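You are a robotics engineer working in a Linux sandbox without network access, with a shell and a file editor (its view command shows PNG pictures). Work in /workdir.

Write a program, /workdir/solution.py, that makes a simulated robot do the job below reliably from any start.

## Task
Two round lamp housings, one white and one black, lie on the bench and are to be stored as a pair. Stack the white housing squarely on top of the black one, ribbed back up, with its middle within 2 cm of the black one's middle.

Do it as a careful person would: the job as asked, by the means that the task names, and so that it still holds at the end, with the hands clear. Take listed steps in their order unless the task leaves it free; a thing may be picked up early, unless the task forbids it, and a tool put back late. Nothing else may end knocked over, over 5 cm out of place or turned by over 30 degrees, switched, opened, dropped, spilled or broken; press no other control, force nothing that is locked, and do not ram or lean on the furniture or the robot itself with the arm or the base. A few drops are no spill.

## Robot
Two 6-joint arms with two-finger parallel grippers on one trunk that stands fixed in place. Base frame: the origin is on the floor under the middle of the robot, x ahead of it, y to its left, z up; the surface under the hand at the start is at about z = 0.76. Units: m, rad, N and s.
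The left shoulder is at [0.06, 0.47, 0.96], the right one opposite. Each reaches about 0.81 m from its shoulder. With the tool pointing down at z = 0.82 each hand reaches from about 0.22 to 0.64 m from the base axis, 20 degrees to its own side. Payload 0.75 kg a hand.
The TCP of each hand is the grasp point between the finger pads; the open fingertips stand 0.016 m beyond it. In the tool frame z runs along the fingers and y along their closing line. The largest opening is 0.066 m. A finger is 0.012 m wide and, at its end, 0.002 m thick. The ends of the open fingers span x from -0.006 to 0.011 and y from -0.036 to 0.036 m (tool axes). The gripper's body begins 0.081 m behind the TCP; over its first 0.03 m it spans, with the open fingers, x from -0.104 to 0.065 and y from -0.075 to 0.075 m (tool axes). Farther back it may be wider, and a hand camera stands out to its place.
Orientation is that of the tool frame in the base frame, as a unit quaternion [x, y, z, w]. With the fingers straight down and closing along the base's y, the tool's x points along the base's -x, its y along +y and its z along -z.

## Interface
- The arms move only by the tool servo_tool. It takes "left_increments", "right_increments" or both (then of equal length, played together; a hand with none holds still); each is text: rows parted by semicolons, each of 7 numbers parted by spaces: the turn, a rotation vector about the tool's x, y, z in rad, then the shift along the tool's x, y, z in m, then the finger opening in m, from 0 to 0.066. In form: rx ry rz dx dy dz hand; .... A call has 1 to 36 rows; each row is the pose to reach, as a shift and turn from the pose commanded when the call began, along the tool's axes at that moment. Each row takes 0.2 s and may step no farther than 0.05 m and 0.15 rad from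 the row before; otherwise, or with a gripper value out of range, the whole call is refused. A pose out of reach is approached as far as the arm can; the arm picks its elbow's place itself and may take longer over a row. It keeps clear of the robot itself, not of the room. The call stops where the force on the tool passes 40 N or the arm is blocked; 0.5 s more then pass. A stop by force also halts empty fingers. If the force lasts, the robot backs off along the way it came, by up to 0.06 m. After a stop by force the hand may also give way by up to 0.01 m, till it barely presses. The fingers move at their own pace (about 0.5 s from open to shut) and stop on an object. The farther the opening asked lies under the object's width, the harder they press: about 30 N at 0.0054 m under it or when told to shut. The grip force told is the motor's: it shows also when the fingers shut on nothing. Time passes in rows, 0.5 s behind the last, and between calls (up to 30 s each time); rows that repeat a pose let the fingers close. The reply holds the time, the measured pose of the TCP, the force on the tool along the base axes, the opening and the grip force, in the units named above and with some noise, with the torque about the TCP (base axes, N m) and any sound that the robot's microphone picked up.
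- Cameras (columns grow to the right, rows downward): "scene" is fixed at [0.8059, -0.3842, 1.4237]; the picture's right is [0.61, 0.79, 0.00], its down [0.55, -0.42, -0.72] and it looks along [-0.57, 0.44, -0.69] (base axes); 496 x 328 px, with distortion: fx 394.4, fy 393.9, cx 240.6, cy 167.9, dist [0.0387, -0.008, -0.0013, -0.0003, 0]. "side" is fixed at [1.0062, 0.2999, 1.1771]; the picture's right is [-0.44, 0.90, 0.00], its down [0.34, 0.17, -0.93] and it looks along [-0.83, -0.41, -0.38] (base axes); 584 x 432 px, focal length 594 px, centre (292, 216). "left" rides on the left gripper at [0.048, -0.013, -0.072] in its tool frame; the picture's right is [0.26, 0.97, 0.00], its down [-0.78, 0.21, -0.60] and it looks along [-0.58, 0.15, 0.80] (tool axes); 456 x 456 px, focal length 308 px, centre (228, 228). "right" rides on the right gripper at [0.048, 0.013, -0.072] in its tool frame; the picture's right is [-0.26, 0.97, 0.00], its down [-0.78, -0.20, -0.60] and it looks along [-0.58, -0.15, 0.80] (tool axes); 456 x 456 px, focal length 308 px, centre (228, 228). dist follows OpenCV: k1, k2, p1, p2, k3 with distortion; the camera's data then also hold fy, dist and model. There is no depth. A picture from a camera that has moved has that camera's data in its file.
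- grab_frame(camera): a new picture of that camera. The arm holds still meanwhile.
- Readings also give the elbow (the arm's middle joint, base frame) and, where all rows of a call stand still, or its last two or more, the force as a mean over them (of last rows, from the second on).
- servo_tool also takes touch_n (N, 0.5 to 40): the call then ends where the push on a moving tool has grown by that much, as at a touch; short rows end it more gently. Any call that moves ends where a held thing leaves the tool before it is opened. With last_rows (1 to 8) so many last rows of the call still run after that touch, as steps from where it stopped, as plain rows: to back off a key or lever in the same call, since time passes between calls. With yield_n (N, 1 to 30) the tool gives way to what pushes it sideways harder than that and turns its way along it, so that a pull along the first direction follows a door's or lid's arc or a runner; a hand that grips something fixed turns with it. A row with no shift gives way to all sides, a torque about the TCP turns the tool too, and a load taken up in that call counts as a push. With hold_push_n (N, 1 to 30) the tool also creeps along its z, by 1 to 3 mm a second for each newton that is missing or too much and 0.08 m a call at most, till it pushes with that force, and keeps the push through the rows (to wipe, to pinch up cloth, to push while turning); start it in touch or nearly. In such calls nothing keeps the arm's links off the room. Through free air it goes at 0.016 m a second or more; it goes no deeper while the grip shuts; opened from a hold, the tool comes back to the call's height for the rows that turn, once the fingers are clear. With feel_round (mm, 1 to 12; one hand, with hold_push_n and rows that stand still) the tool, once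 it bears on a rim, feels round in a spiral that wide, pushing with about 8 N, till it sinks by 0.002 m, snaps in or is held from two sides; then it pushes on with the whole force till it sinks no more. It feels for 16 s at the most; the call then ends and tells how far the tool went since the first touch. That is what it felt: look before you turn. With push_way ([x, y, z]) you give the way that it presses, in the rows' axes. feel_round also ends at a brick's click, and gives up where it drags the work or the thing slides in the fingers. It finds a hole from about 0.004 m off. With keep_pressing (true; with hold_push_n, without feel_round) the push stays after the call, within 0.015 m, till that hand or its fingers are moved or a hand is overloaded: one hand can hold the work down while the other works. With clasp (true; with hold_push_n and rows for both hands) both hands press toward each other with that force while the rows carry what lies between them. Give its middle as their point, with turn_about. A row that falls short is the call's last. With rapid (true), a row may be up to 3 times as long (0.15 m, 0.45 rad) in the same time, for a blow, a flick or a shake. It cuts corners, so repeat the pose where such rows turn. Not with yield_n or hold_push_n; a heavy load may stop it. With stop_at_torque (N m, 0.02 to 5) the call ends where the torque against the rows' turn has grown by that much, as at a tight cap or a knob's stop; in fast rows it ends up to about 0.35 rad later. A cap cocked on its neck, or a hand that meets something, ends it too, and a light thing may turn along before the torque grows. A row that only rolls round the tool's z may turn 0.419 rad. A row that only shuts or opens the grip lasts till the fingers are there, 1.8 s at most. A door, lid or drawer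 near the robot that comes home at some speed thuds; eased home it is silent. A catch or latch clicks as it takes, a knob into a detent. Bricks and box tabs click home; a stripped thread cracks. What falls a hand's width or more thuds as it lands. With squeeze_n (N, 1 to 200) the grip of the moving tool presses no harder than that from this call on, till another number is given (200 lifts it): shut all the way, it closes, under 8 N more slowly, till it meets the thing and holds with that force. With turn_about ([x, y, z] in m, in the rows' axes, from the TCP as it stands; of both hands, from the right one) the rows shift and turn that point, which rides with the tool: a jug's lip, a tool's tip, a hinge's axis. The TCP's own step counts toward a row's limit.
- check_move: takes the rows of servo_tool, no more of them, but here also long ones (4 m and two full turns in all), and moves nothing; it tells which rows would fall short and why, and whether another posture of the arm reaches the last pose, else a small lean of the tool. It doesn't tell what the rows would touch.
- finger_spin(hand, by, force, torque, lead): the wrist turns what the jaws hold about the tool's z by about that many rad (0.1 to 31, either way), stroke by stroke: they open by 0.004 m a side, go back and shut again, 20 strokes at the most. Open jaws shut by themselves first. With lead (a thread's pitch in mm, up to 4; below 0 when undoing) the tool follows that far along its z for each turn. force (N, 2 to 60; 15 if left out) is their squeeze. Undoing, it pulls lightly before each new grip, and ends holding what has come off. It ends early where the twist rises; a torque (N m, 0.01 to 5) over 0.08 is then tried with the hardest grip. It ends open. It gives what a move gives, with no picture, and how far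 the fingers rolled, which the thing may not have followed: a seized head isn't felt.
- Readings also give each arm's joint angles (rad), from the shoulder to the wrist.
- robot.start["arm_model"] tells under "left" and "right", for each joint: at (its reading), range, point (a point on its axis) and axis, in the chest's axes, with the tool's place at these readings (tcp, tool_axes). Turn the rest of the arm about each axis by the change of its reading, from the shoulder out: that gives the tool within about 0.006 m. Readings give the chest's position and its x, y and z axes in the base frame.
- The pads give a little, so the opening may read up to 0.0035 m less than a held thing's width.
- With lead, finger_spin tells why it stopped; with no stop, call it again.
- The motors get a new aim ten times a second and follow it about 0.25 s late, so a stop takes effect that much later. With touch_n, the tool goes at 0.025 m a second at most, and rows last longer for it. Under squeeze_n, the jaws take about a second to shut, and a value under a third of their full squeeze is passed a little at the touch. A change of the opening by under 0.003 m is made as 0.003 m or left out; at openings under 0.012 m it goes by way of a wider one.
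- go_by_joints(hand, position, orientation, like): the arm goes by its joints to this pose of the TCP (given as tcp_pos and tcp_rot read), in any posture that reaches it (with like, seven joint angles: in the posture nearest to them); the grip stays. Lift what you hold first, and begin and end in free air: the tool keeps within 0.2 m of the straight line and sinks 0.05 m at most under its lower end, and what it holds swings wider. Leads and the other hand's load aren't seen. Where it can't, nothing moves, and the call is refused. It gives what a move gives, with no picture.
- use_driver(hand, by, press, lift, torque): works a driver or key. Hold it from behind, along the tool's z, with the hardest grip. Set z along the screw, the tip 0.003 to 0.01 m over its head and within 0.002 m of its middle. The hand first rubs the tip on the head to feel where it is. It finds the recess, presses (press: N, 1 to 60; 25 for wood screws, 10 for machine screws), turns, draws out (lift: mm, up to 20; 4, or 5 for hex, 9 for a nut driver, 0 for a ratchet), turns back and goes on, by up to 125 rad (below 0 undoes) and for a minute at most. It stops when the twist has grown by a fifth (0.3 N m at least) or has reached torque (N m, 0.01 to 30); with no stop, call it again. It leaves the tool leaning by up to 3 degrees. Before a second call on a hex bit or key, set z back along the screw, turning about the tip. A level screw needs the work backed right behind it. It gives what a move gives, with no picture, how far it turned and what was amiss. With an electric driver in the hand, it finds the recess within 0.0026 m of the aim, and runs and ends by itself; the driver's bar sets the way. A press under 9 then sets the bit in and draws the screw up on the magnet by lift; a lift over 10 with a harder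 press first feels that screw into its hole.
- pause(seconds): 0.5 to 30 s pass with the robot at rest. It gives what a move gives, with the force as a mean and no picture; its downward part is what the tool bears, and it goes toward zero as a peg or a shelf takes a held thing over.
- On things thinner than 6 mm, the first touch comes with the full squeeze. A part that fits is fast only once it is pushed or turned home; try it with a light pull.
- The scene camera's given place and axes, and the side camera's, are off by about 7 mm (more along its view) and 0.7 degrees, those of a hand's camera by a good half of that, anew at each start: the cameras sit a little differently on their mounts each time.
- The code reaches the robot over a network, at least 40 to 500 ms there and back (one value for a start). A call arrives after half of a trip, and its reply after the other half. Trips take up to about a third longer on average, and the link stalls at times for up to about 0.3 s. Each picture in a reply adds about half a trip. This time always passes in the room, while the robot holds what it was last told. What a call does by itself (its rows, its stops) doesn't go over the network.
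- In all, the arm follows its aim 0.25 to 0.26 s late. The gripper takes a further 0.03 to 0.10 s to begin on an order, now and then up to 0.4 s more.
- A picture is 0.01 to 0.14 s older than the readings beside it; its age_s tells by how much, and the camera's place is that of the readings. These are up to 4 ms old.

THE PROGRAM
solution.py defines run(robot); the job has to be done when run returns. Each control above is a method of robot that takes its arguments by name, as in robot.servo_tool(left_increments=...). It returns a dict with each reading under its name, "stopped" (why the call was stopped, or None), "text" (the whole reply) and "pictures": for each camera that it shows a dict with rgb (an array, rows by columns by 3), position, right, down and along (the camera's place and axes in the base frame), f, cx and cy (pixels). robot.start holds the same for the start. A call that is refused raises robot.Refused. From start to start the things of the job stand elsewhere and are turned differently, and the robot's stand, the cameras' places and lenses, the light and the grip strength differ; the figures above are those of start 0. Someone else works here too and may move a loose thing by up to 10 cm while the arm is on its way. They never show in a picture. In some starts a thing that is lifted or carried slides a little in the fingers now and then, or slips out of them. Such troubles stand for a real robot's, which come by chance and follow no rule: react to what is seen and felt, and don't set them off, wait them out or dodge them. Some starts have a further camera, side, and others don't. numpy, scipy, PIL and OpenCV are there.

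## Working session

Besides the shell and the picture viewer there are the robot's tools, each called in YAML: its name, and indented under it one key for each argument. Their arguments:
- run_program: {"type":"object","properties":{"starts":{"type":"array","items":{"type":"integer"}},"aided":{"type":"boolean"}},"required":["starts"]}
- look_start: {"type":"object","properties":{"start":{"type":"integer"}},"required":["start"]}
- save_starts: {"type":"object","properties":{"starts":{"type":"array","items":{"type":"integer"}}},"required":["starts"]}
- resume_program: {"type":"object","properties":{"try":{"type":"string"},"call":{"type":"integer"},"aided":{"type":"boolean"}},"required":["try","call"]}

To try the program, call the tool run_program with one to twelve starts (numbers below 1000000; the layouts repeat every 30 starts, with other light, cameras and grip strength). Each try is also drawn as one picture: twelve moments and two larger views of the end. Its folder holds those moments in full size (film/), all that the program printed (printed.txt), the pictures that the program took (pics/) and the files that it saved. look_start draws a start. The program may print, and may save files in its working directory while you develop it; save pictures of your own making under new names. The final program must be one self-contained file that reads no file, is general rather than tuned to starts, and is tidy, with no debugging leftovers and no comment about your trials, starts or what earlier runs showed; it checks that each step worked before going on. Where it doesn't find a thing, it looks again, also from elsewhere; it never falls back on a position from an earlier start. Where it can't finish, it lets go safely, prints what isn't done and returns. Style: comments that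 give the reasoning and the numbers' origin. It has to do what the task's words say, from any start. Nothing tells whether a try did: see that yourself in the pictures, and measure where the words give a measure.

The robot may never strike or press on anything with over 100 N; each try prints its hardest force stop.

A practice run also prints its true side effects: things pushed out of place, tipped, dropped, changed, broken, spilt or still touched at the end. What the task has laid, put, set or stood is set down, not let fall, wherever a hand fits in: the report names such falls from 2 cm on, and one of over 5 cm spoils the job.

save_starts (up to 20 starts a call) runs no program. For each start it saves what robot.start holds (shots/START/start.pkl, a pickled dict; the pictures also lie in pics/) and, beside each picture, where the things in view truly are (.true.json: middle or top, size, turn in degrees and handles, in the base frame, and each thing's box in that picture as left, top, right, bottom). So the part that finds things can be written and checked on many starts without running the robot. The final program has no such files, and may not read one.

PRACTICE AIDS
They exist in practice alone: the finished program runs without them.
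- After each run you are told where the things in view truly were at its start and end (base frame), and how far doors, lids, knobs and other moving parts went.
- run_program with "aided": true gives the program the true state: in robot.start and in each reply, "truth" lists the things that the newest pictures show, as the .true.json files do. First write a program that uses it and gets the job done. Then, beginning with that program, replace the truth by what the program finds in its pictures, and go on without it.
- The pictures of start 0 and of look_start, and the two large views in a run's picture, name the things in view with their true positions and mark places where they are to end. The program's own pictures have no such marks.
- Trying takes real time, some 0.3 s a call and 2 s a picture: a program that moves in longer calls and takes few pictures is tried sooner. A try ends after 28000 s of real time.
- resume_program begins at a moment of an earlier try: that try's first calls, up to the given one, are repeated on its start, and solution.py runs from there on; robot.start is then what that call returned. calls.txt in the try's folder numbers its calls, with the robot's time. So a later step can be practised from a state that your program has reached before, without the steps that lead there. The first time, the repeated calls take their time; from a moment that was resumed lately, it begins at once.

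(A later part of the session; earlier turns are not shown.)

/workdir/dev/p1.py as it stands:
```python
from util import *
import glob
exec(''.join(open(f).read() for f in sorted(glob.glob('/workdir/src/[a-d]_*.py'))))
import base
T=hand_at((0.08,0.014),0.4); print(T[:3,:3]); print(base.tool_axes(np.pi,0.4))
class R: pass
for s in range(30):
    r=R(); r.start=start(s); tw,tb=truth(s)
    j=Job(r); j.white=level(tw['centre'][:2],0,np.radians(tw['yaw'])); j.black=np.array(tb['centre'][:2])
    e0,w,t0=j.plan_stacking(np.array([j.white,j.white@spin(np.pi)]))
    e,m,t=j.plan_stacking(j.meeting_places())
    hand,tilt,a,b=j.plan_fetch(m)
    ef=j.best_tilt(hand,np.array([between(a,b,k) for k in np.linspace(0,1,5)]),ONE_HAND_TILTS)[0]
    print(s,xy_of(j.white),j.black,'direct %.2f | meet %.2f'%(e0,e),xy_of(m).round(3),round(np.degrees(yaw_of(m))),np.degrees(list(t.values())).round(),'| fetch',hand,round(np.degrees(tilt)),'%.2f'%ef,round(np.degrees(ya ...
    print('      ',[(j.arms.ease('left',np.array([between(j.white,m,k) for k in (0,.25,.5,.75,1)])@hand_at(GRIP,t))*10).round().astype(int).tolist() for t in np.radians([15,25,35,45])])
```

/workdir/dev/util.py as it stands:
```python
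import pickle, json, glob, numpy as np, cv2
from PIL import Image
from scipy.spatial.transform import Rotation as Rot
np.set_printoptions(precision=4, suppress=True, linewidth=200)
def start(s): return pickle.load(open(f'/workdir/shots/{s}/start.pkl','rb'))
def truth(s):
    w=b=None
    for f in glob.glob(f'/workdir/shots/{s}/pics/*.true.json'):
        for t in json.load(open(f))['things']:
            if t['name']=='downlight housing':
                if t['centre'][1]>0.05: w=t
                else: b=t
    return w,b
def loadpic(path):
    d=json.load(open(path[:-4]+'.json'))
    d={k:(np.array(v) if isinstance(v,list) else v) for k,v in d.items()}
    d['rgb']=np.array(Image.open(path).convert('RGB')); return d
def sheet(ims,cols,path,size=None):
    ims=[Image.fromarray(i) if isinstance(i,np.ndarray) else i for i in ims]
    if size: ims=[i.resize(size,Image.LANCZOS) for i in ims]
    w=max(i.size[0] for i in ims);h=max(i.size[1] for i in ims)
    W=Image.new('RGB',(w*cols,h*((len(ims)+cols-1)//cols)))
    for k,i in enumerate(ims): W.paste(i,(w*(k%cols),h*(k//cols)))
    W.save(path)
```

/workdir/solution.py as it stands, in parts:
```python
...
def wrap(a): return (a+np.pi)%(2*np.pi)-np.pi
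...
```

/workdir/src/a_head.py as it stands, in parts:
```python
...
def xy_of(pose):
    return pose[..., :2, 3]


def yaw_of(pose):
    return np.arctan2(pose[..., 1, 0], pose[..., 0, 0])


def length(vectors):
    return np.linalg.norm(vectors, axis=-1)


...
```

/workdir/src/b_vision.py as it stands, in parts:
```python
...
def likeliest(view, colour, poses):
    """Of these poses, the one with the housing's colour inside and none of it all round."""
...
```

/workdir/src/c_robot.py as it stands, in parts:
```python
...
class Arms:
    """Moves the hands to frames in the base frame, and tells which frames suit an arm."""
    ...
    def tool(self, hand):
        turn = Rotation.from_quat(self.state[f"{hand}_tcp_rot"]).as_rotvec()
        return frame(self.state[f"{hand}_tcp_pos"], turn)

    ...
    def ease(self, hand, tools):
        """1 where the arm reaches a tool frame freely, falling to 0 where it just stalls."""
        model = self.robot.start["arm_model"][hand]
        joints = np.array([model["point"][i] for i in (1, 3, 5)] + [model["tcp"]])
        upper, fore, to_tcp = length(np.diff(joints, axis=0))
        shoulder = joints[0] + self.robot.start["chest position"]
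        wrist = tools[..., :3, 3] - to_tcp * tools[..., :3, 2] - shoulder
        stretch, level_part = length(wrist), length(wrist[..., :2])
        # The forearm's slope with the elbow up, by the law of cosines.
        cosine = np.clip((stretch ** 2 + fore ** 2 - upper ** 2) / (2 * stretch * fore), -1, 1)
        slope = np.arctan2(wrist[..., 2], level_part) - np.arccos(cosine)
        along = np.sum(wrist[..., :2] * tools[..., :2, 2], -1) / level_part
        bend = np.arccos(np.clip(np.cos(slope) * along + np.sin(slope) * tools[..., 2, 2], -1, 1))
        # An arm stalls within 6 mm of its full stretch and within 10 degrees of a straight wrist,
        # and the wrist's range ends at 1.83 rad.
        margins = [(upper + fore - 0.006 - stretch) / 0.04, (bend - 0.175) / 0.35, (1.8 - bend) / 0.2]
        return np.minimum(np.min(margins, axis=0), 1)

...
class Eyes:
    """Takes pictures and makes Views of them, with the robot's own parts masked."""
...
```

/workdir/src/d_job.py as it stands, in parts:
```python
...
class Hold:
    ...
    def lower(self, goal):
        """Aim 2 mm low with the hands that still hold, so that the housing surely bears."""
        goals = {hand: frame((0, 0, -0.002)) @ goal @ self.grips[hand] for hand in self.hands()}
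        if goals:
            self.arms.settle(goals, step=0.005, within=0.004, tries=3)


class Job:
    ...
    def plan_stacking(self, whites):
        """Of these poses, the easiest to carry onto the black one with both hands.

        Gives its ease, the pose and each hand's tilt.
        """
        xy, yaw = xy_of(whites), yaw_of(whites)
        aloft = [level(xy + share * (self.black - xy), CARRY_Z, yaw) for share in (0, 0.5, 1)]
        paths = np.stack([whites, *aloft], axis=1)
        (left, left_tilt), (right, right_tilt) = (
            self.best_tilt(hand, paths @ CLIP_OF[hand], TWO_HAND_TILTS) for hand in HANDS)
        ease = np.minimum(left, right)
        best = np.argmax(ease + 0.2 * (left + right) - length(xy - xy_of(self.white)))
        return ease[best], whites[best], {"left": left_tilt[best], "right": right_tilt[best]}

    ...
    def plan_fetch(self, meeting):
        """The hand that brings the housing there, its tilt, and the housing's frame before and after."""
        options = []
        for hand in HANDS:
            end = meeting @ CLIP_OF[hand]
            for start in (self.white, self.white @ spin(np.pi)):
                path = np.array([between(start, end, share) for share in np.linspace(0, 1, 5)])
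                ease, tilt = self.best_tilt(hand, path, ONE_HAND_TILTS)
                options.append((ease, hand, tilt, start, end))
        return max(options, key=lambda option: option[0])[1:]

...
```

```bash
cd /workdir/dev; python3 - <<'EOF'
p='/workdir/src/d_job.py'; s=open(p).read()
s=s.replace("- length(xy - xy_of(self.white)))","- 0.5 * length(xy - xy_of(self.white)))")
s=s.replace("options.append((ease, hand, tilt, start, end))","options.append((ease - 0.2 * abs(wrap(yaw_of(end) - yaw_of(start))), hand, tilt, start, end))")
open(p,'w').write(s)
p='/workdir/src/c_robot.py'; s=open(p).read()
s=s.replace("(bend - 0.175) / 0.35","(bend - 0.175) / 0.25")
open(p,'w').write(s)
EOF
python3 p1.py | grep -v '\[\['
cat > trace.py <<'EOF'


# ======== development tracing (not part of the final file)
np.set_printoptions(precision=4, suppress=True, linewidth=220)
def _d(p):
    if p is None: return 'None'
    return '%s lean %s yaw %.0f'%(p[:3,3].round(4),np.degrees([-p[1,2],p[0,2]]).round(1),np.degrees(yaw_of(p)))
def _truth(st):
    return ' '.join('%s y%s t%s'%(t['centre'],t['yaw'],t['tilt']) for t in st.get('truth',[]) if 'yaw' in t)
_N=[0]
_play=Arms.play
def play(self,changes,shares):
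    _N[0]+=1
    try: _play(self,changes,shares)
    finally:
        st=self.state
        print('  .%d t=%.1f'%(_N[0],st['time']),' | '.join('%s %s w%.4f g%.0f F%s'%(h[0],np.array(st[h+'_tcp_pos']),st[h+'_width'],st[h+'_grasp_force'],np.round(st[h+'_ft_force']).astype(int)) for h in changes),_truth(st),st['stopped'] or '', [l for l in st['text'].split('\n') if 'sound' in l.lower() or 'hear' in l.lower()] or '')
Arms.play=play
_view=Eyes.view
def view(self,c):
    _N[0]+=1
    m=self.mounts.get(c); v=_view(self,c); v.name='%s#%d'%(c,_N[0])
    if c in HANDS and m is not self.mounts[c]: print('  mount',c,self.mounts[c])
    return v
Eyes.view=view
_find=find
def find(v,col,poses,**k):
    r=_find(v,col,poses,**k); print('  find',v.name,col,_d(r), '' if r is not None else '%.2f'%likeliest(v,col,poses)[1]); return r
_settle=Arms.settle
def settle(self,goals,*a,**k):
    m=_settle(self,goals,*a,**k)
    if m>0.004: print('  miss',{h:((g-self.tool(h))[:3,3]*1000).round(1) for h,g in goals.items()})
    return m
Arms.settle=settle
def _wrap(cls,name,fmt):
    f=getattr(cls,name)
    def g(self,*a,**k):
        r=f(self,*a,**k); print(' ',name,fmt(self,r,a)); return r
    setattr(cls,name,g)
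_wrap(Job,'look_round',lambda s,r,a:(r,_d(s.white),s.black,s.offset))
_wrap(Job,'see_white',lambda s,r,a:_d(r))
_wrap(Job,'black_below',lambda s,r,a:r)
_wrap(Job,'plan_stacking',lambda s,r,a:(round(r[0],2),_d(r[1]),np.degrees(list(r[2].values())).round()))
_wrap(Job,'plan_fetch',lambda s,r,a:(r[0],round(np.degrees(r[1])),_d(r[2])))
EOF
cat > /workdir/dev/mk.sh <<'EOF'
#!/bin/bash
cd /workdir; cat src/[a-d]_*.py > solution.py
[ "$1" = final ] || cat dev/trace.py >> solution.py
python3 -c "import ast;ast.parse(open('solution.py').read())"
EOF
chmod +x mk.sh; ./mk.sh
```

```text
 [ 0.     -1.     -0.    ]
 [-0.3894  0.     -0.9211]]
 [-0.     -1.      0.    ]
 [-0.3894  0.     -0.9211]]
0 [0.468 0.122] [ 0.38  -0.169] direct -3.15 | meet 0.99 [0.438 0.048] 100 [25. 25.] | fetch left 15 0.91 140
1 [0.518 0.172] [ 0.352 -0.109] direct -4.91 | meet 0.99 [0.464 0.086] 75 [25. 25.] | fetch left 15 0.91 140
2 [0.468 0.422] [ 0.367 -0.106] direct -8.80 | meet 0.99 [0.406 0.116] 70 [25. 25.] | fetch left 30 0.96 140
3 [0.518 0.222] [ 0.464 -0.082] direct -5.76 | meet 0.66 [0.464 0.143] 80 [40. 30.] | fetch left 15 0.91 140
4 [0.518 0.172] [ 0.465 -0.178] direct -4.90 | meet 0.83 [0.465 0.047] 100 [45. 30.] | fetch left 15 0.91 140
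5 [0.468 0.172] [ 0.322 -0.139] direct -4.00 | meet 0.99 [0.417 0.065] 80 [25. 25.] | fetch left 15 0.91 140
6 [0.468 0.322] [ 0.399 -0.067] direct -6.81 | meet 0.99 [0.399 0.158] 70 [25. 25.] | fetch left 40 0.88 140
7 [0.568 0.172] [ 0.472 -0.17 ] direct -5.84 | meet 0.83 [0.472 0.055] 100 [45. 30.] | fetch left 20 0.95 140
8 [0.468 0.322] [ 0.37  -0.048] direct -6.80 | meet 0.99 [0.37  0.177] 70 [25. 25.] | fetch left 40 0.88 140
9 [0.468 0.172] [ 0.347 -0.154] direct -4.01 | meet 0.99 [0.424 0.057] 85 [25. 25.] | fetch left 15 0.91 140
10 [0.518 0.372] [ 0.352 -0.061] direct -8.55 | meet 0.99 [0.391 0.161] 75 [25. 25.] | fetch left 20 0.95 140
11 [0.518 0.172] [ 0.458 -0.191] direct -4.91 | meet 0.83 [0.458 0.034] 105 [45. 30.] | fetch left 15 0.91 140
12 [0.518 0.172] [ 0.451 -0.13 ] direct -4.91 | meet 0.92 [0.451 0.095] 95 [35. 30.] | fetch left 15 0.91 140
13 [0.568 0.222] [ 0.446 -0.106] direct -6.67 | meet 0.92 [0.446 0.119] 85 [35. 30.] | fetch left 20 0.95 140
14 [0.468 0.172] [ 0.314 -0.169] direct -4.00 | meet 0.99 [0.409 0.035] 80 [25. 25.] | fetch left 15 0.91 140
15 [0.518 0.172] [ 0.367 -0.169] direct -4.91 | meet 0.99 [0.462 0.035] 95 [25. 25.] | fetch left 15 0.91 140
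16 [0.468 0.422] [ 0.364 -0.166] direct -8.80 | meet 0.99 [0.403 0.056] 95 [25. 25.] | fetch left 30 0.92 140
17 [0.468 0.422] [ 0.331 -0.067] direct -8.80 | meet 0.99 [0.389 0.15 ] 80 [25. 25.] | fetch left 30 0.96 140
18 [0.468 0.322] [ 0.404 -0.082] direct -6.80 | meet 0.99 [0.424 0.142] 75 [25. 25.] | fetch left 40 0.88 140
19 [0.468 0.222] [ 0.412 -0.098] direct -4.90 | meet 0.99 [0.432 0.126] 80 [25. 25.] | fetch left 15 0.86 140
20 [0.568 0.222] [ 0.437 -0.167] direct -6.66 | meet 0.92 [0.437 0.058] 100 [35. 25.] | fetch left 20 0.95 140
21 [0.518 0.172] [ 0.452 -0.157] direct -4.90 | meet 0.91 [0.452 0.068] 100 [35. 30.] | fetch left 15 0.91 140
22 [0.568 0.172] [ 0.433 -0.193] direct -5.84 | meet 0.88 [0.453 0.031] 105 [40. 25.] | fetch left 20 0.95 140
23 [0.518 0.172] [ 0.469 -0.138] direct -4.91 | meet 0.83 [0.469 0.087] 90 [45. 30.] | fetch left 15 0.91 140
24 [0.468 0.222] [ 0.401 -0.054] direct -4.90 | meet 0.96 [0.401 0.171] 75 [25. 30.] | fetch left 15 0.86 140
25 [0.468 0.122] [ 0.369 -0.191] direct -3.14 | meet 0.96 [0.446 0.02 ] 100 [30. 25.] | fetch left 15 0.91 140
26 [0.518 0.172] [ 0.456 -0.131] direct -4.90 | meet 0.88 [0.456 0.094] 90 [40. 30.] | fetch left 15 0.91 140
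27 [0.518 0.172] [ 0.465 -0.154] direct -4.90 | meet 0.83 [0.465 0.071] 95 [45. 30.] | fetch left 15 0.91 140
28 [0.518 0.172] [ 0.411 -0.229] direct -4.91 | meet 0.83 [ 0.506 -0.025] 105 [45. 35.] | fetch left 15 0.91 140
29 [0.518 0.272] [ 0.392 -0.111] direct -6.67 | meet 0.99 [0.469 0.1  ] 80 [25. 25.] | fetch left 15 0.91 140
```

run_program:
  starts: [1,2,4,6,17,28]
  aided: true

```text
start 1: the program ran to its end; ended at 110 s after 90 calls; force stops 0; side effects: none; picture: runs/007_start1/film.png
truly, at the start (base frame, m): downlight housing middle [0.518, 0.172, 0.781], turned 140.0 degrees; downlight housing middle [0.352, -0.109, 0.78], turned 3.0 degrees; spring clip middle [0.273, -0.113, 0.783], turned to -0.0 degrees (shut 0.0, open 145.0); spring clip middle [0.458, 0.223, 0.785], turned to -0.0 degrees (shut 0.0, open 145.0); spring clip middle [0.431, -0.105, 0.783], turned to -0.0 degrees (shut 0.0, open 145.0); spring clip middle [0.579, 0.121, 0.783], turned to -0.0 degrees (shut 0.0, open 145.0)
truly, at the end (base frame, m): downlight housing middle [0.343, -0.115, 0.815], turned 78.0 degrees; downlight housing middle [0.336, -0.113, 0.78], turned 3.0 degrees; spring clip middle [0.36, -0.037, 0.817], turned to -0.0 degrees (shut 0.0, open 145.0); spring clip middle [0.327, -0.192, 0.818], turned to -0.0 degrees (shut 0.0, open 145.0); spring clip middle [0.415, -0.109, 0.783], turned to -0.0 degrees (shut 0.0, open 145.0); spring clip middle [0.257, -0.117, 0.783], turned to -0.0 degrees (shut 0.0, open 145.0)
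truly, parts that move: spring clip turns from 0 (shut) to 145 (open) degrees: -0 at the start, -0 to -0 on the way, -0 at the end; spring clip turns from 0 (shut) to 145 (open) degrees: -0 at the start, -0 to -0 on the way, -0 at the end; spring clip turns from 0 (shut) to 145 (open) degrees: -0 at the start, -0 to -0 on the way, -0 at the end; spring clip turns from 0 (shut) to 145 (open) degrees: -0 at the start, -0 to -0 on the way, -0 at the end; spring clip turns from 0 (shut) to 145 (open) degrees: 0.1 at the start, 0.1 to 0.1 on the way, 0.1 at the end; spring clip turns from 0 (shut) to 145 (open) degrees: -0 at the start, -0 to -0 on the way, -0 at the end; spring clip turns from 0 (shut) to 145 (open) degrees: -0 at the start, -0 to -0 on the way, -0 at the end; spring clip turns from 0 (shut) to 145 (open) degrees: -0 at the start, -0 to -0 on the way, -0 at the end
t=96.1 l [ 0.3703 -0.0284  0.8438] w0.0127 g25 F[10 -4  0] | r [ 0.3315 -0.1874  0.8457] w0.0127 g25 F[ -9 -16  -2] [0.352, -0.108, 0.832] y78.0 t4 [0.352, -0.109, 0.78] y3.0 t0  
  miss {'left': array([-0.5, -2.5,  5.8]), 'right': array([-1.1, -0.5, -3.8])}
  find left#79 black [ 0.3527 -0.1129  0.7735] lean [-5.3  1.6] yaw -0 
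  find right#80 black [ 0.352  -0.1053  0.7619] lean [ 1. -4.] yaw -0 
  black_below [ 0.0014 -0.0002]
  .81 t=98.6 l [ 0.3747 -0.026   0.8414] w0.0127 g25 F[6 8 3] | r [ 0.3342 -0.1845  0.8344] w0.0127 g25 F[ -1 -10   8] [0.355, -0.106, 0.825] y77.0 t1 [0.352, -0.109, 0.78] y3.0 t0  
  .82 t=100.0 l [ 0.3741 -0.0282  0.8374] w0.0127 g25 F[ 2 16  6] | r [ 0.3319 -0.1863  0.8284] w0.0127 g25 F[  2 -10   9] [0.354, -0.108, 0.82] y77.0 t1 [0.352, -0.109, 0.78] y3.0 t0  
  .83 t=101.3 l [ 0.3731 -0.0299  0.8367] w0.0127 g25 F[-6 27  5] | r [ 0.3307 -0.1877  0.8272] w0.0127 g25 F[-1 -9  8] [0.353, -0.109, 0.819] y77.0 t0 [0.352, -0.109, 0.78] y3.0 t0  
  miss {'left': array([-3.3, -1. , -2.1]), 'right': array([-0.3, -0.2, -0.3])}
  .84 t=103.2 l [ 0.3553 -0.0433  0.8381] w0.0659 g1 F[-7 14  3] | r [ 0.3259 -0.1838  0.8265] w0.0659 g0 F[-1 -4  3] [0.343, -0.115, 0.815] y78.0 t4 [0.336, -0.113, 0.78] y3.0 t0  
  .85 t=105.4 l [ 0.3592 -0.0096  0.8873] w0.0659 g0 F[ 13 -16  -5] | r [ 0.3151 -0.2167  0.8977] w0.0659 g0 F[10  8 -6] [0.343, -0.115, 0.815] y78.0 t4 [0.336, -0.113, 0.78] y3.0 t0  
  miss {'left': array([ 3.4,  3.5, 18.6]), 'right': array([ 0.3, -3.4,  8.5])}
  find left#86 white [ 0.3419 -0.1193  0.8076] lean [-3.2  4.9] yaw -0 
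  find left#86 black [ 0.335  -0.1193  0.7735] lean [-3.8  1.8] yaw -0 
  find right#87 white [ 0.3434 -0.1123  0.7961] lean [-1.1  0.4] yaw -0 
  find right#87 black [ 0.3362 -0.1153  0.7856] lean [12.8 -2.4] yaw -0 
  find scene#88 white [ 0.3373 -0.1189  0.8041] lean [0.6 5.7] yaw 0 
  find scene#88 black None 0.18
  find side#89 white [ 0.3373 -0.1168  0.7995] lean [0.9 4.3] yaw 0 
  find side#89 black [ 0.3338 -0.1293  0.7823] lean [4.6 1.7] yaw 0 
  look_round (True, '[ 0.3419 -0.1193  0.799 ] lean [-0.  0.] yaw 78', array([ 0.3362, -0.1153]), np.float64(0.006946364218100482))
  .90 t=109.6 l [0.3682 0.0332 0.964 ] w0.0659 g0 F[ 4 -5 -7] | r [ 0.3045 -0.25    0.9639] w0.0659 g0 F[  1   2 -11] [0.343, -0.115, 0.815] y78.0 t4 [0.336, -0.113, 0.78] y3.0 t0  
  miss {'left': array([ 1.2, -0.7,  1.9]), 'right': array([2.2, 2.9, 2.3])}
Done: the white housing lies on the black one, 7 mm off its middle.

start 2: the program ran to its end; ended at 91 s after 75 calls; force stops 0; side effects: none; picture: runs/007_start2/film.png
truly, at the start (base frame, m): downlight housing middle [0.468, 0.422, 0.781], turned 140.0 degrees; downlight housing middle [0.367, -0.106, 0.78], turned 95.0 degrees; spring clip middle [0.359, -0.027, 0.783], turned to -0.0 degrees (shut 0.0, open 145.0); spring clip middle [0.529, 0.371, 0.783], turned to -0.0 degrees (shut 0.0, open 145.0); spring clip middle [0.408, 0.473, 0.785], turned to -0.0 degrees (shut 0.0, open 145.0); spring clip middle [0.375, -0.185, 0.783], turned to -0.0 degrees (shut 0.0, open 145.0)
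truly, at the end (base frame, m): downlight housing middle [0.372, -0.097, 0.814], turned 79.0 degrees; downlight housing middle [0.371, -0.104, 0.78], turned 94.0 degrees; spring clip middle [0.386, -0.019, 0.812], turned to -0.0 degrees (shut 0.0, open 145.0); spring clip middle [0.357, -0.174, 0.823], turned to -0.0 degrees (shut 0.0, open 145.0); spring clip middle [0.365, -0.025, 0.783], turned to -0.0 degrees (shut 0.0, open 145.0); spring clip middle [0.377, -0.183, 0.783], turned to -0.0 degrees (shut 0.0, open 145.0); polybag middle [0.375, -0.446, 0.76]; polybag middle [0.68, -0.426, 0.76]
truly, parts that move: spring clip turns from 0 (shut) to 145 (open) degrees: -0 at the start, -0 to -0 on the way, -0 at the end; spring clip turns from 0 (shut) to 145 (open) degrees: -0 at the start, -0 to -0 on the way, -0 at the end; spring clip turns from 0 (shut) to 145 (open) degrees: -0 at the start, -0 to -0 on the way, -0 at the end; spring clip turns from 0 (shut) to 145 (open) degrees: -0 at the start, -0 to -0 on the way, -0 at the end; spring clip turns from 0 (shut) to 145 (open) degrees: -0 at the start, -0 to -0 on the way, -0 at the end; spring clip turns from 0 (shut) to 145 (open) degrees: -0 at the start, -0 to -0 on the way, -0 at the end; spring clip turns from 0 (shut) to 145 (open) degrees: -0 at the start, -0 to -0 on the way, -0 at the end; spring clip turns from 0 (shut) to 145 (open) degrees: -0 at the start, -0 to -0 on the way, -0 at the end
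 y81.0 t2 [0.367, -0.106, 0.78] y95.0 t0  
  miss {'left': array([ 1.1, -1.3,  5.4]), 'right': array([-1.7, -0.1, -0.1])}
  find left#63 black [ 0.3631 -0.1129  0.7601] lean [-1.5 -4.1] yaw 0 
  find right#64 black [ 0.3569 -0.1075  0.7532] lean [-1.1 -1.3] yaw 0 
  black_below [-0.0009 -0.0032]
  .65 t=78.9 l [ 0.3861 -0.0218  0.8334] w0.0129 g32 F[  8 -19  -2] | r [ 0.3529 -0.1844  0.8319] w0.0129 g33 F[ 3  8 12] [0.374, -0.1, 0.82] y80.0 t1 [0.37, -0.104, 0.78] y95.0 t0  
  .66 t=80.5 l [ 0.388  -0.0235  0.8315] w0.0125 g32 F[-4 -1  0] | r [ 0.3532 -0.1851  0.8307] w0.0129 g32 F[ 3  9 16] [0.376, -0.101, 0.819] y79.0 t1 [0.371, -0.104, 0.78] y95.0 t0  
  .67 t=81.8 l [ 0.3844 -0.0259  0.8319] w0.0125 g32 F[-11   9   2] | r [ 0.3517 -0.1866  0.8288] w0.0129 g32 F[ 4 11 18] [0.373, -0.104, 0.82] y80.0 t0 [0.371, -0.105, 0.78] y94.0 t0  
  miss {'left': array([-2.9, -0.2, -7.1]), 'right': array([-3.2, -2. , -5.2])}
  .68 t=83.7 l [ 0.3866 -0.0238  0.8311] w0.0655 g0 F[-4  6  3] | r [ 0.3433 -0.2008  0.8085] w0.0659 g0 F[0 1 3] [0.372, -0.097, 0.814] y79.0 t4 [0.371, -0.104, 0.78] y94.0 t0  
  .69 t=86.0 l [0.3875 0.0089 0.8829] w0.0655 g0 F[ 14 -15  -4] | r [ 0.3308 -0.2385  0.8962] w0.0659 g0 F[ 2  2 -9] [0.372, -0.097, 0.814] y79.0 t4 [0.371, -0.104, 0.78] y94.0 t0  
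  .70 t=87.3 l [0.3881 0.0103 0.9022] w0.0655 g0 F[-2  1 -8] | r [ 0.3346 -0.2363  0.9052] w0.0659 g0 F[-1 -1 -9] [0.372, -0.097, 0.814] y79.0 t4 [0.371, -0.104, 0.78] y94.0 t0  
  miss {'left': array([ 0.9, -2.3,  4.1]), 'right': array([0.8, 0.5, 1.2])}
  find left#71 white [ 0.3705 -0.1039  0.7938] lean [-4.5 -4.6] yaw 0 
  find left#71 black [ 0.3714 -0.1082  0.7683] lean [-4.8 -3.1] yaw 0 
  find right#72 white [ 0.3615 -0.1042  0.7824] lean [-6.4 -2.4] yaw 0 
  find right#72 black [ 0.3615 -0.1122  0.7513] lean [-0.7 -1.1] yaw 0 
  find scene#73 white [ 0.363  -0.092   0.8001] lean [-4.3  0. ] yaw -0 
  find scene#73 black [ 0.3746 -0.1057  0.7895] lean [ 2.1 -0.8] yaw -0 
  find side#74 white [ 0.3711 -0.0954  0.8001] lean [-4.4  1. ] yaw -0 
  find side#74 black [ 0.3885 -0.0979  0.7817] lean [0.3 4.7] yaw 0 
  look_round (True, '[ 0.3705 -0.1039  0.799 ] lean [-0.  0.] yaw 77', array([ 0.3714, -0.1082]), np.float64(0.007981071951394768))
  .75 t=91.2 l [0.3909 0.0386 0.9674] w0.0655 g0 F[-2  0 -9] | r [ 0.3314 -0.2578  0.966 ] w0.0659 g0 F[ -1   0 -10] [0.372, -0.097, 0.814] y79.0 t4 [0.371, -0.104, 0.78] y94.0 t0  
Done: the white housing lies on the black one, 8 mm off its middle.

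start 4: the program ran to its end; ended at 108 s after 86 calls; force stops 0; side effects: none; picture: runs/007_start4/film.png
truly, at the start (base frame, m): downlight housing middle [0.518, 0.172, 0.781], turned 140.0 degrees; downlight housing middle [0.465, -0.178, 0.78], turned -47.0 degrees; spring clip middle [0.458, 0.223, 0.785], turned to -0.0 degrees (shut 0.0, open 145.0); spring clip middle [0.579, 0.121, 0.783], turned to -0.0 degrees (shut 0.0, open 145.0); spring clip middle [0.411, -0.12, 0.783], turned to -0.0 degrees (shut 0.0, open 145.0); spring clip middle [0.519, -0.236, 0.783], turned to -0.0 degrees (shut 0.0, open 145.0)
truly, at the end (base frame, m): downlight housing middle [0.421, -0.16, 0.819], turned 106.0 degrees; downlight housing middle [0.422, -0.154, 0.78], turned -47.0 degrees; spring clip middle [0.4, -0.084, 0.828], turned to -0.0 degrees (shut 0.0, open 145.0); spring clip middle [0.442, -0.236, 0.816], turned to -0.0 degrees (shut 0.0, open 145.0); spring clip middle [0.477, -0.211, 0.783], turned to -0.0 degrees (shut 0.0, open 145.0); spring clip middle [0.368, -0.096, 0.783], turned to -0.0 degrees (shut 0.0, open 145.0)
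truly, parts that move: spring clip turns from 0 (shut) to 145 (open) degrees: -0 at the start, -0 to -0 on the way, -0 at the end; spring clip turns from 0 (shut) to 145 (open) degrees: -0 at the start, -0 to -0 on the way, -0 at the end; spring clip turns from 0 (shut) to 145 (open) degrees: -0 at the start, -0 to -0 on the way, -0 at the end; spring clip turns from 0 (shut) to 145 (open) degrees: -0 at the start, -0 to -0 on the way, -0 at the end; spring clip turns from 0 (shut) to 145 (open) degrees: -0 at the start, -0 to -0 on the way, -0 at the end; spring clip turns from 0 (shut) to 145 (open) degrees: -0 at the start, -0 to -0 on the way, -0 at the end; spring clip turns from 0 (shut) to 145 (open) degrees: -0 at the start, -0 to -0 on the way, -0 at the end; spring clip turns from 0 (shut) to 145 (open) degrees: -0 at the start, -0 to -0 on the way, -0 at the end
128 g29 F[-1  3 -8] [0.418, -0.157, 0.826] y104.0 t5 [0.422, -0.154, 0.78] y-47.0 t0  
  miss {'left': array([1.7, 0.1, 6.4]), 'right': array([ 2.4, -1.5, -0.8])}
  find left#74 black [ 0.4265 -0.1569  0.7751] lean [-5.5  0.8] yaw -0 
  find right#75 black [ 0.4134 -0.1599  0.7603] lean [0.8 3.1] yaw 0 
  black_below [0.0025 0.0017]
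  .76 t=95.7 l [ 0.3994 -0.0713  0.8459] w0.0125 g29 F[  9 -16   0] | r [ 0.4418 -0.2415  0.8409] w0.0128 g29 F[-10   0   4] [0.421, -0.156, 0.825] y105.0 t4 [0.422, -0.154, 0.78] y-47.0 t0  
  .77 t=97.3 l [ 0.4013 -0.0725  0.8462] w0.0125 g29 F[  9 -15   5] | r [ 0.4437 -0.2436  0.8299] w0.0128 g29 F[-4  0  8] [0.422, -0.158, 0.819] y105.0 t1 [0.422, -0.154, 0.78] y-47.0 t0  
  .78 t=98.6 l [ 0.4014 -0.0726  0.846 ] w0.0125 g29 F[  7 -10   7] | r [ 0.4437 -0.2434  0.8297] w0.0128 g29 F[ 2  0 11] [0.422, -0.158, 0.819] y105.0 t1 [0.422, -0.154, 0.78] y-47.0 t0  
  miss {'left': array([-2. ,  1.4, -9.1]), 'right': array([-3.8,  0.2, -3. ])}
  .79 t=100.6 l [ 0.4016 -0.0704  0.8422] w0.0660 g0 F[-2  1  3] | r [ 0.4422 -0.2462  0.8242] w0.0656 g0 F[2 0 5] [0.421, -0.16, 0.819] y106.0 t7 [0.422, -0.154, 0.78] y-47.0 t0  
  .80 t=102.7 l [ 0.3874 -0.0296  0.8828] w0.0660 g0 F[ 13 -19  -5] | r [ 0.4486 -0.2775  0.8874] w0.0656 g0 F[ -1   1 -10] [0.421, -0.16, 0.819] y106.0 t7 [0.422, -0.154, 0.78] y-47.0 t0  
  .81 t=104.1 l [ 0.3867 -0.0293  0.9053] w0.0660 g0 F[ 13 -19  -3] | r [ 0.4559 -0.2782  0.9067] w0.0656 g0 F[ 2  1 -8] [0.421, -0.16, 0.819] y106.0 t7 [0.422, -0.154, 0.78] y-47.0 t0  
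  find left#82 white [ 0.4275 -0.1611  0.818 ] lean [ 0.4 -2.3] yaw -0 
  find left#82 black [ 0.4265 -0.1611  0.7779] lean [-5.4  0.9] yaw -0 
  find right#83 white [ 0.412  -0.1667  0.7971] lean [ 4.1 -1.7] yaw -0 
  find right#83 black [ 0.41   -0.1635  0.7614] lean [1.1 3.2] yaw 0 
  find scene#84 white [ 0.4359 -0.1902  0.8368] lean [ 3. -1.] yaw -0 
  find scene#84 black [ 0.4275 -0.1637  0.7686] lean [ 2.8 -0.5] yaw -0 
  find side#85 white [ 0.4266 -0.1563  0.8122] lean [ 5.4 -2.8] yaw -0 
  find side#85 black [ 0.4215 -0.1542  0.7701] lean [0.1 1.2] yaw 0 
  look_round (True, '[ 0.412  -0.1667  0.799 ] lean [-0.  0.] yaw -73', array([ 0.4265, -0.1611]), np.float64(0.0038218797039069343))
  .86 t=108.3 l [0.3747 0.0076 0.9679] w0.0660 g0 F[ 13 -17  -2] | r [ 0.4667 -0.301   0.9656] w0.0656 g0 F[ 0  1 -8] [0.421, -0.16, 0.819] y106.0 t7 [0.422, -0.154, 0.78] y-47.0 t0  
Done: the white housing lies on the black one, 4 mm off its middle.

start 6: the program ran to its end; ended at 87 s after 71 calls; force stops 0; side effects: none; picture: runs/007_start6/film.png
truly, at the start (base frame, m): downlight housing middle [0.468, 0.322, 0.781], turned 140.0 degrees; downlight housing middle [0.399, -0.067, 0.78], turned 74.0 degrees; spring clip middle [0.408, 0.373, 0.785], turned to -0.0 degrees (shut 0.0, open 145.0); spring clip middle [0.42, 0.009, 0.783], turned to -0.0 degrees (shut 0.0, open 145.0); spring clip middle [0.378, -0.143, 0.783], turned to -0.0 degrees (shut 0.0, open 145.0); spring clip middle [0.529, 0.271, 0.783], turned to -0.0 degrees (shut 0.0, open 145.0)
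truly, at the end (base frame, m): downlight housing middle [0.359, -0.025, 0.817], turned 68.0 degrees; downlight housing middle [0.358, -0.028, 0.78], turned 77.0 degrees; spring clip middle [0.33, -0.098, 0.823], turned to -0.0 degrees (shut 0.0, open 145.0); spring clip middle [0.388, 0.049, 0.818], turned to -0.0 degrees (shut 0.0, open 145.0); spring clip middle [0.377, 0.049, 0.783], turned to -0.0 degrees (shut 0.0, open 145.0); spring clip middle [0.34, -0.105, 0.783], turned to -0.0 degrees (shut 0.0, open 145.0); polybag middle [0.375, -0.546, 0.76]
truly, parts that move: spring clip turns from 0 (shut) to 145 (open) degrees: -0 at the start, -0 to -0 on the way, -0 at the end; spring clip turns from 0 (shut) to 145 (open) degrees: -0 at the start, -0 to -0 on the way, -0 at the end; spring clip turns from 0 (shut) to 145 (open) degrees: -0 at the start, -0 to -0 on the way, -0 at the end; spring clip turns from 0 (shut) to 145 (open) degrees: -0 at the start, -0 to -0 on the way, -0 at the end; spring clip turns from 0 (shut) to 145 (open) degrees: -0 at the start, -0 to -0 on the way, -0 at the end; spring clip turns from 0 (shut) to 145 (open) degrees: -0 at the start, -0 to -0 on the way, -0 at the end; spring clip turns from 0 (shut) to 145 (open) degrees: -0 at the start, -0 to -0 on the way, -0 at the end; spring clip turns from 0 (shut) to 145 (open) degrees: -0 at the start, -0 to -0 on the way, -0 at the end
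309 -0.1024  0.8526] w0.0125 g33 F[-2 -5  3] [0.36, -0.023, 0.835] y69.0 t3 [0.359, -0.027, 0.78] y77.0 t0  
  .58 t=73.2 l [0.39   0.0566 0.844 ] w0.0125 g33 F[ 16 -12  -7] | r [ 0.3303 -0.1021  0.8489] w0.0125 g33 F[ 0 -1  6] [0.36, -0.023, 0.833] y69.0 t2 [0.359, -0.027, 0.78] y77.0 t0  
  find left#59 black [ 0.3593 -0.0272  0.7643] lean [-2.5 -0.6] yaw 0 
  find right#60 black [ 0.3574 -0.0269  0.7626] lean [2.2 1.1] yaw 0 
  black_below [-0.0008 -0.0032]
  .61 t=75.6 l [0.3931 0.0548 0.8441] w0.0125 g33 F[ 4 -1  2] | r [ 0.3316 -0.1036  0.8347] w0.0125 g33 F[-2 -4  7] [0.362, -0.023, 0.825] y69.0 t4 [0.359, -0.027, 0.78] y77.0 t0  
  .62 t=77.1 l [0.3928 0.0545 0.8373] w0.0125 g33 F[2 5 5] | r [ 0.3305 -0.1034  0.8337] w0.0125 g32 F[ -5 -11   8] [0.361, -0.024, 0.822] y69.0 t2 [0.359, -0.027, 0.78] y77.0 t0  
  .63 t=78.4 l [0.3913 0.0552 0.8305] w0.0125 g33 F[-8 14  3] | r [ 0.3298 -0.1029  0.8333] w0.0125 g33 F[ -3 -10  10] [0.36, -0.024, 0.818] y69.0 t1 [0.359, -0.027, 0.78] y77.0 t0  
  .64 t=80.2 l [0.3848 0.0497 0.8308] w0.0658 g0 F[-12  12   1] | r [ 0.3246 -0.1021  0.8267] w0.0660 g0 F[ 0 -1  3] [0.359, -0.025, 0.817] y68.0 t2 [0.358, -0.028, 0.78] y77.0 t0  
  .65 t=82.4 l [0.3928 0.0823 0.8863] w0.0658 g0 F[ 2 -3 -8] | r [ 0.3144 -0.1364  0.8934] w0.0660 g0 F[ 8 11 -6] [0.359, -0.025, 0.817] y68.0 t2 [0.358, -0.028, 0.78] y77.0 t0  
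  .66 t=83.7 l [0.3971 0.083  0.9073] w0.0658 g0 F[ 8 -6 -4] | r [ 0.3142 -0.1378  0.9046] w0.0660 g0 F[ 5  6 -8] [0.359, -0.025, 0.817] y68.0 t2 [0.358, -0.028, 0.78] y77.0 t0  
  find left#67 white [ 0.3588 -0.0261  0.8013] lean [-3.3 -0.9] yaw 0 
  find left#67 black [ 0.3586 -0.029   0.766 ] lean [-2.6  0.2] yaw -0 
  find right#68 white [ 0.3579 -0.0261  0.7987] lean [-0.7  1.2] yaw -0 
  find right#68 black [ 0.3562 -0.028   0.7634] lean [2.2 0.9] yaw 0 
  find scene#69 white [ 0.3617 -0.0264  0.7796] lean [-2.7 -1.1] yaw 0 
  find scene#69 black [ 0.4019 -0.017   0.8289] lean [ 0.9 10. ] yaw 0 
  find side#70 white [ 0.3584 -0.0182  0.8004] lean [-0.6 -0.2] yaw 0 
  find side#70 black [ 0.3598 -0.023   0.7666] lean [1.  1.5] yaw 0 
  look_round (True, '[ 0.3588 -0.0261  0.799 ] lean [-0.  0.] yaw 68', array([ 0.3586, -0.029 ]), np.float64(0.0029305186647289806))
  .71 t=87.4 l [0.4067 0.108  0.9644] w0.0658 g0 F[ 0 -2 -8] | r [ 0.3067 -0.1648  0.9647] w0.0660 g0 F[ 0  2 -9] [0.359, -0.025, 0.817] y68.0 t2 [0.358, -0.028, 0.78] y77.0 t0  
Done: the white housing lies on the black one, 3 mm off its middle.

start 17: the program ran to its end; ended at 88 s after 70 calls; force stops 0; side effects: none; picture: runs/007_start17/film.png
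truly, at the start (base frame, m): downlight housing middle [0.468, 0.422, 0.781], turned 140.0 degrees; downlight housing middle [0.331, -0.067, 0.78], turned 179.0 degrees; spring clip middle [0.252, -0.066, 0.783], turned to -0.0 degrees (shut 0.0, open 145.0); spring clip middle [0.41, -0.068, 0.783], turned to -0.0 degrees (shut 0.0, open 145.0); spring clip middle [0.408, 0.473, 0.785], turned to -0.0 degrees (shut 0.0, open 145.0); spring clip middle [0.529, 0.371, 0.783], turned to -0.0 degrees (shut 0.0, open 145.0)
truly, at the end (base frame, m): downlight housing middle [0.34, -0.076, 0.814], turned 83.0 degrees; downlight housing middle [0.331, -0.068, 0.78], turned 179.0 degrees; spring clip middle [0.351, 0.0, 0.834], turned to -0.0 degrees (shut 0.0, open 145.0); spring clip middle [0.331, -0.153, 0.8], turned to -0.0 degrees (shut 0.0, open 145.0); spring clip middle [0.41, -0.069, 0.783], turned to -0.0 degrees (shut 0.0, open 145.0); spring clip middle [0.252, -0.067, 0.783], turned to -0.0 degrees (shut 0.0, open 145.0); polybag middle [0.375, -0.446, 0.76]
truly, parts that move: spring clip turns from 0 (shut) to 145 (open) degrees: -0 at the start, -0 to -0 on the way, -0 at the end; spring clip turns from 0 (shut) to 145 (open) degrees: -0 at the start, -0 to -0 on the way, -0 at the end; spring clip turns from 0 (shut) to 145 (open) degrees: -0 at the start, -0 to -0 on the way, -0 at the end; spring clip turns from 0 (shut) to 145 (open) degrees: -0 at the start, -0 to -0 on the way, -0 at the end; spring clip turns from 0 (shut) to 145 (open) degrees: 0.1 at the start, 0.1 to 0.1 on the way, 0.1 at the end; spring clip turns from 0 (shut) to 145 (open) degrees: -0 at the start, -0 to -0 on the way, -0 at the end; spring clip turns from 0 (shut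) to 145 (open) degrees: -0 at the start, -0 to -0 on the way, -0 at the end; spring clip turns from 0 (shut) to 145 (open) degrees: -0 at the start, -0 to -0 on the way, -0 at the end
0  
  .57 t=72.2 l [0.3454 0.013  0.8413] w0.0127 g21 F[-10  30   0] | r [ 0.3083 -0.1475  0.8382] w0.0127 g21 F[10  2 -7] [0.329, -0.069, 0.83] y78.0 t1 [0.331, -0.067, 0.78] y179.0 t0  
  find left#58 black [ 0.3308 -0.0696  0.7622] lean [-1.2  1.4] yaw -0 
  find right#59 black [ 0.3257 -0.0656  0.755 ] lean [ 0.3 -0.7] yaw -0 
  black_below [0.0014 0.0021]
  .60 t=74.7 l [0.3469 0.0112 0.828 ] w0.0127 g21 F[ 6 14  4] | r [ 0.315  -0.1477  0.839 ] w0.0127 g20 F[ -1 -14   9] [0.334, -0.07, 0.823] y80.0 t6 [0.332, -0.068, 0.78] y179.0 t0  
  .61 t=76.4 l [0.347  0.0079 0.8323] w0.0127 g21 F[14  5 10] | r [ 0.3145 -0.1497  0.8256] w0.0127 g21 F[ -9 -26  12] [0.333, -0.073, 0.819] y80.0 t0 [0.332, -0.068, 0.78] y179.0 t0  
  .62 t=77.7 l [0.3467 0.0084 0.8326] w0.0127 g21 F[16  0  9] | r [ 0.3139 -0.149   0.8251] w0.0127 g21 F[ -6 -26  17] [0.333, -0.073, 0.819] y80.0 t0 [0.332, -0.068, 0.78] y179.0 t0  
  miss {'left': array([-2.7,  2.6, -4.4]), 'right': array([-4.1,  0.6, -2.8])}
  .63 t=79.6 l [0.3372 0.0061 0.8291] w0.0657 g0 F[4 8 3] | r [ 0.3056 -0.1452  0.819 ] w0.0658 g1 F[ -6 -14   3] [0.341, -0.075, 0.819] y78.0 t2 [0.331, -0.068, 0.78] y179.0 t0  
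  .64 t=81.9 l [0.3342 0.0316 0.8912] w0.0657 g0 F[ 11 -16  -5] | r [ 0.2944 -0.1743  0.8999] w0.0657 g0 F[10 11 -6] [0.34, -0.076, 0.814] y83.0 t15 [0.331, -0.068, 0.78] y179.0 t0  
  .65 t=83.3 l [0.3449 0.0413 0.9056] w0.0657 g0 F[ 11 -13  -4] | r [ 0.297  -0.1815  0.9065] w0.0657 g0 F[ 9 10 -5] [0.34, -0.076, 0.814] y83.0 t15 [0.331, -0.068, 0.78] y179.0 t0  
  find left#66 white None 0.53
  find left#66 black None 0.34
  find right#67 white [ 0.3353 -0.0736  0.7867] lean [10.4  6.1] yaw 1 
  find right#67 black [ 0.3286 -0.0716  0.7569] lean [ 0.7 -1.2] yaw -0 
  find scene#68 white [ 0.311  -0.1111  0.7627] lean [10.7  5. ] yaw 0 
  find scene#68 black [ 0.333  -0.0672  0.7653] lean [  7.6 -10.3] yaw -1 
  find side#69 white [ 0.3447 -0.0761  0.7989] lean [12.9  6. ] yaw 1 
  find side#69 black [ 0.3421 -0.0756  0.7682] lean [ 1.1 -0.9] yaw -0 
  look_round (True, '[ 0.3353 -0.0736  0.7782] lean [10.4  6.1] yaw 84', array([ 0.3286, -0.0716]), np.float64(0.007069468356889117))
  .70 t=87.6 l [0.3507 0.0712 0.963 ] w0.0657 g0 F[ 0 -2 -9] | r [ 0.2881 -0.2088  0.9622] w0.0657 g0 F[  0   2 -11] [0.34, -0.076, 0.814] y83.0 t15 [0.331, -0.068, 0.78] y179.0 t0  
  miss {'left': array([ 1.4, -2.8,  3.2]), 'right': array([3.2, 2.4, 4.1])}
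Done: the white housing lies on the black one, 7 mm off its middle.

start 28: the program ran to its end; ended at 73 s after 68 calls; force stops 0; side effects: none; picture: runs/007_start28/film.png
truly, at the start (base frame, m): downlight housing middle [0.518, 0.172, 0.781], turned 140.0 degrees; downlight housing middle [0.411, -0.229, 0.78], turned -18.0 degrees; spring clip middle [0.458, 0.223, 0.785], turned to -0.0 degrees (shut 0.0, open 145.0); spring clip middle [0.335, -0.205, 0.783], turned to -0.0 degrees (shut 0.0, open 145.0); spring clip middle [0.486, -0.253, 0.783], turned to -0.0 degrees (shut 0.0, open 145.0); spring clip middle [0.579, 0.121, 0.783], turned to -0.0 degrees (shut 0.0, open 145.0)
truly, at the end (base frame, m): downlight housing middle [0.411, -0.229, 0.819], turned 103.0 degrees; downlight housing middle [0.411, -0.229, 0.78], turned -18.0 degrees; spring clip middle [0.428, -0.306, 0.822], turned to -0.0 degrees (shut 0.0, open 145.0); spring clip middle [0.394, -0.151, 0.822], turned to -0.0 degrees (shut 0.0, open 145.0); spring clip middle [0.486, -0.253, 0.783], turned to -0.0 degrees (shut 0.0, open 145.0); spring clip middle [0.335, -0.205, 0.783], turned to -0.0 degrees (shut 0.0, open 145.0); polybag middle [0.425, -0.696, 0.76]
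truly, parts that move: spring clip turns from 0 (shut) to 145 (open) degrees: -0 at the start, -0 to -0 on the way, -0 at the end; spring clip turns from 0 (shut) to 145 (open) degrees: -0 at the start, -0 to -0 on the way, -0 at the end; spring clip turns from 0 (shut) to 145 (open) degrees: -0 at the start, -0 to -0 on the way, -0 at the end; spring clip turns from 0 (shut) to 145 (open) degrees: -0 at the start, -0 to -0 on the way, -0 at the end; spring clip turns from 0 (shut) to 145 (open) degrees: -0 at the start, -0 to -0 on the way, -0 at the end; spring clip turns from 0 (shut) to 145 (open) degrees: -0 at the start, -0 to -0 on the way, -0 at the end; spring clip turns from 0 (shut) to 145 (open) degrees: -0 at the start, -0 to -0 on the way, -0 at the end; spring clip turns from 0 (shut) to 145 (open) degrees: -0 at the start, -0 to -0 on the way, -0 at the end
black [ 0.4112 -0.2277  0.7612] lean [0.8 1.2] yaw 0 
  black_below [-0.0046 -0.0013]
  .56 t=60.3 l [ 0.3883 -0.1461  0.8354] w0.0125 g33 F[ 5 -2  4] | r [ 0.4292 -0.3087  0.8427] w0.0125 g33 F[18  0 -7] [0.412, -0.229, 0.832] y102.0 t1 [0.411, -0.229, 0.78] y-18.0 t0  
  find left#57 black [ 0.4068 -0.2312  0.7574] lean [-1.2 -1.7] yaw 0 
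  find right#58 black [ 0.4112 -0.2275  0.7623] lean [1.9 1.3] yaw 0 
  black_below [-0.0009  0.0015]
  .59 t=62.2 l [ 0.3879 -0.1466  0.8278] w0.0125 g33 F[ 4 -1  6] | r [ 0.4318 -0.3083  0.8394] w0.0125 g33 F[ 4 -2  4] [0.414, -0.229, 0.826] y103.0 t2 [0.411, -0.229, 0.78] y-18.0 t0  
  .60 t=63.5 l [ 0.3856 -0.1472  0.823 ] w0.0125 g33 F[ 6 -6  7] | r [ 0.4297 -0.3084  0.8297] w0.0125 g34 F[-11  -5   9] [0.411, -0.229, 0.819] y103.0 t0 [0.411, -0.229, 0.78] y-18.0 t0  
  .61 t=66.1 l [ 0.3818 -0.1466  0.8168] w0.0660 g0 F[ 2 -2  3] | r [ 0.4293 -0.3084  0.8297] w0.0660 g0 F[4 1 1] [0.411, -0.229, 0.819] y102.0 t0 [0.411, -0.229, 0.78] y-18.0 t0  
  .62 t=68.5 l [ 0.363  -0.0668  0.8803] w0.0660 g0 F[ 11 -17  -7] | r [ 0.4302 -0.3393  0.8866] w0.0660 g0 F[ -2   0 -10] [0.411, -0.229, 0.819] y103.0 t0 [0.411, -0.229, 0.78] y-18.0 t0  
  .63 t=69.7 l [ 0.3658 -0.0645  0.8996] w0.0660 g0 F[ 5 -8 -7] | r [ 0.438  -0.3436  0.9067] w0.0660 g0 F[ -2   0 -10] [0.411, -0.229, 0.819] y103.0 t0 [0.411, -0.229, 0.78] y-18.0 t0  
  miss {'left': array([ 1.4, -1.9,  4.8]), 'right': array([-0.4,  0.6, -0.5])}
  find left#64 white [ 0.4062 -0.2308  0.7918] lean [ 0.6 -3.4] yaw -0 
  find left#64 black [ 0.4085 -0.2305  0.7514] lean [ 1.1 -3.1] yaw -0 
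  find right#65 white [ 0.411  -0.2274  0.8012] lean [-0.3  0.9] yaw -0 
  find right#65 black [ 0.4108 -0.2278  0.7662] lean [3.3 0.8] yaw 0 
  find scene#66 white [ 0.4128 -0.232   0.8197] lean [-2.  -0.7] yaw 0 
  find scene#66 black [ 0.4181 -0.2198  0.7928] lean [-3.1 -0.3] yaw 0 
  find side#67 white [ 0.4147 -0.2258  0.807 ] lean [0.1 0. ] yaw 0 
  find side#67 black [ 0.4132 -0.2267  0.7672] lean [-0.2  1.2] yaw -0 
  look_round (True, '[ 0.411  -0.2274  0.799 ] lean [-0.  0.] yaw -76', array([ 0.4108, -0.2278]), np.float64(0.0004519288571454384))
  .68 t=72.7 l [ 0.3576 -0.0077  0.9721] w0.0660 g0 F[ 12 -16  -3] | r [ 0.444  -0.3697  0.966 ] w0.0660 g0 F[  0   1 -11] [0.411, -0.229, 0.819] y103.0 t0 [0.411, -0.229, 0.78] y-18.0 t0  
  miss {'left': array([-1.6,  1.4, -7.6]), 'right': array([ 0.7, -1. ,  0.2])}
Done: the white housing lies on the black one, 0 mm off its middle.
```

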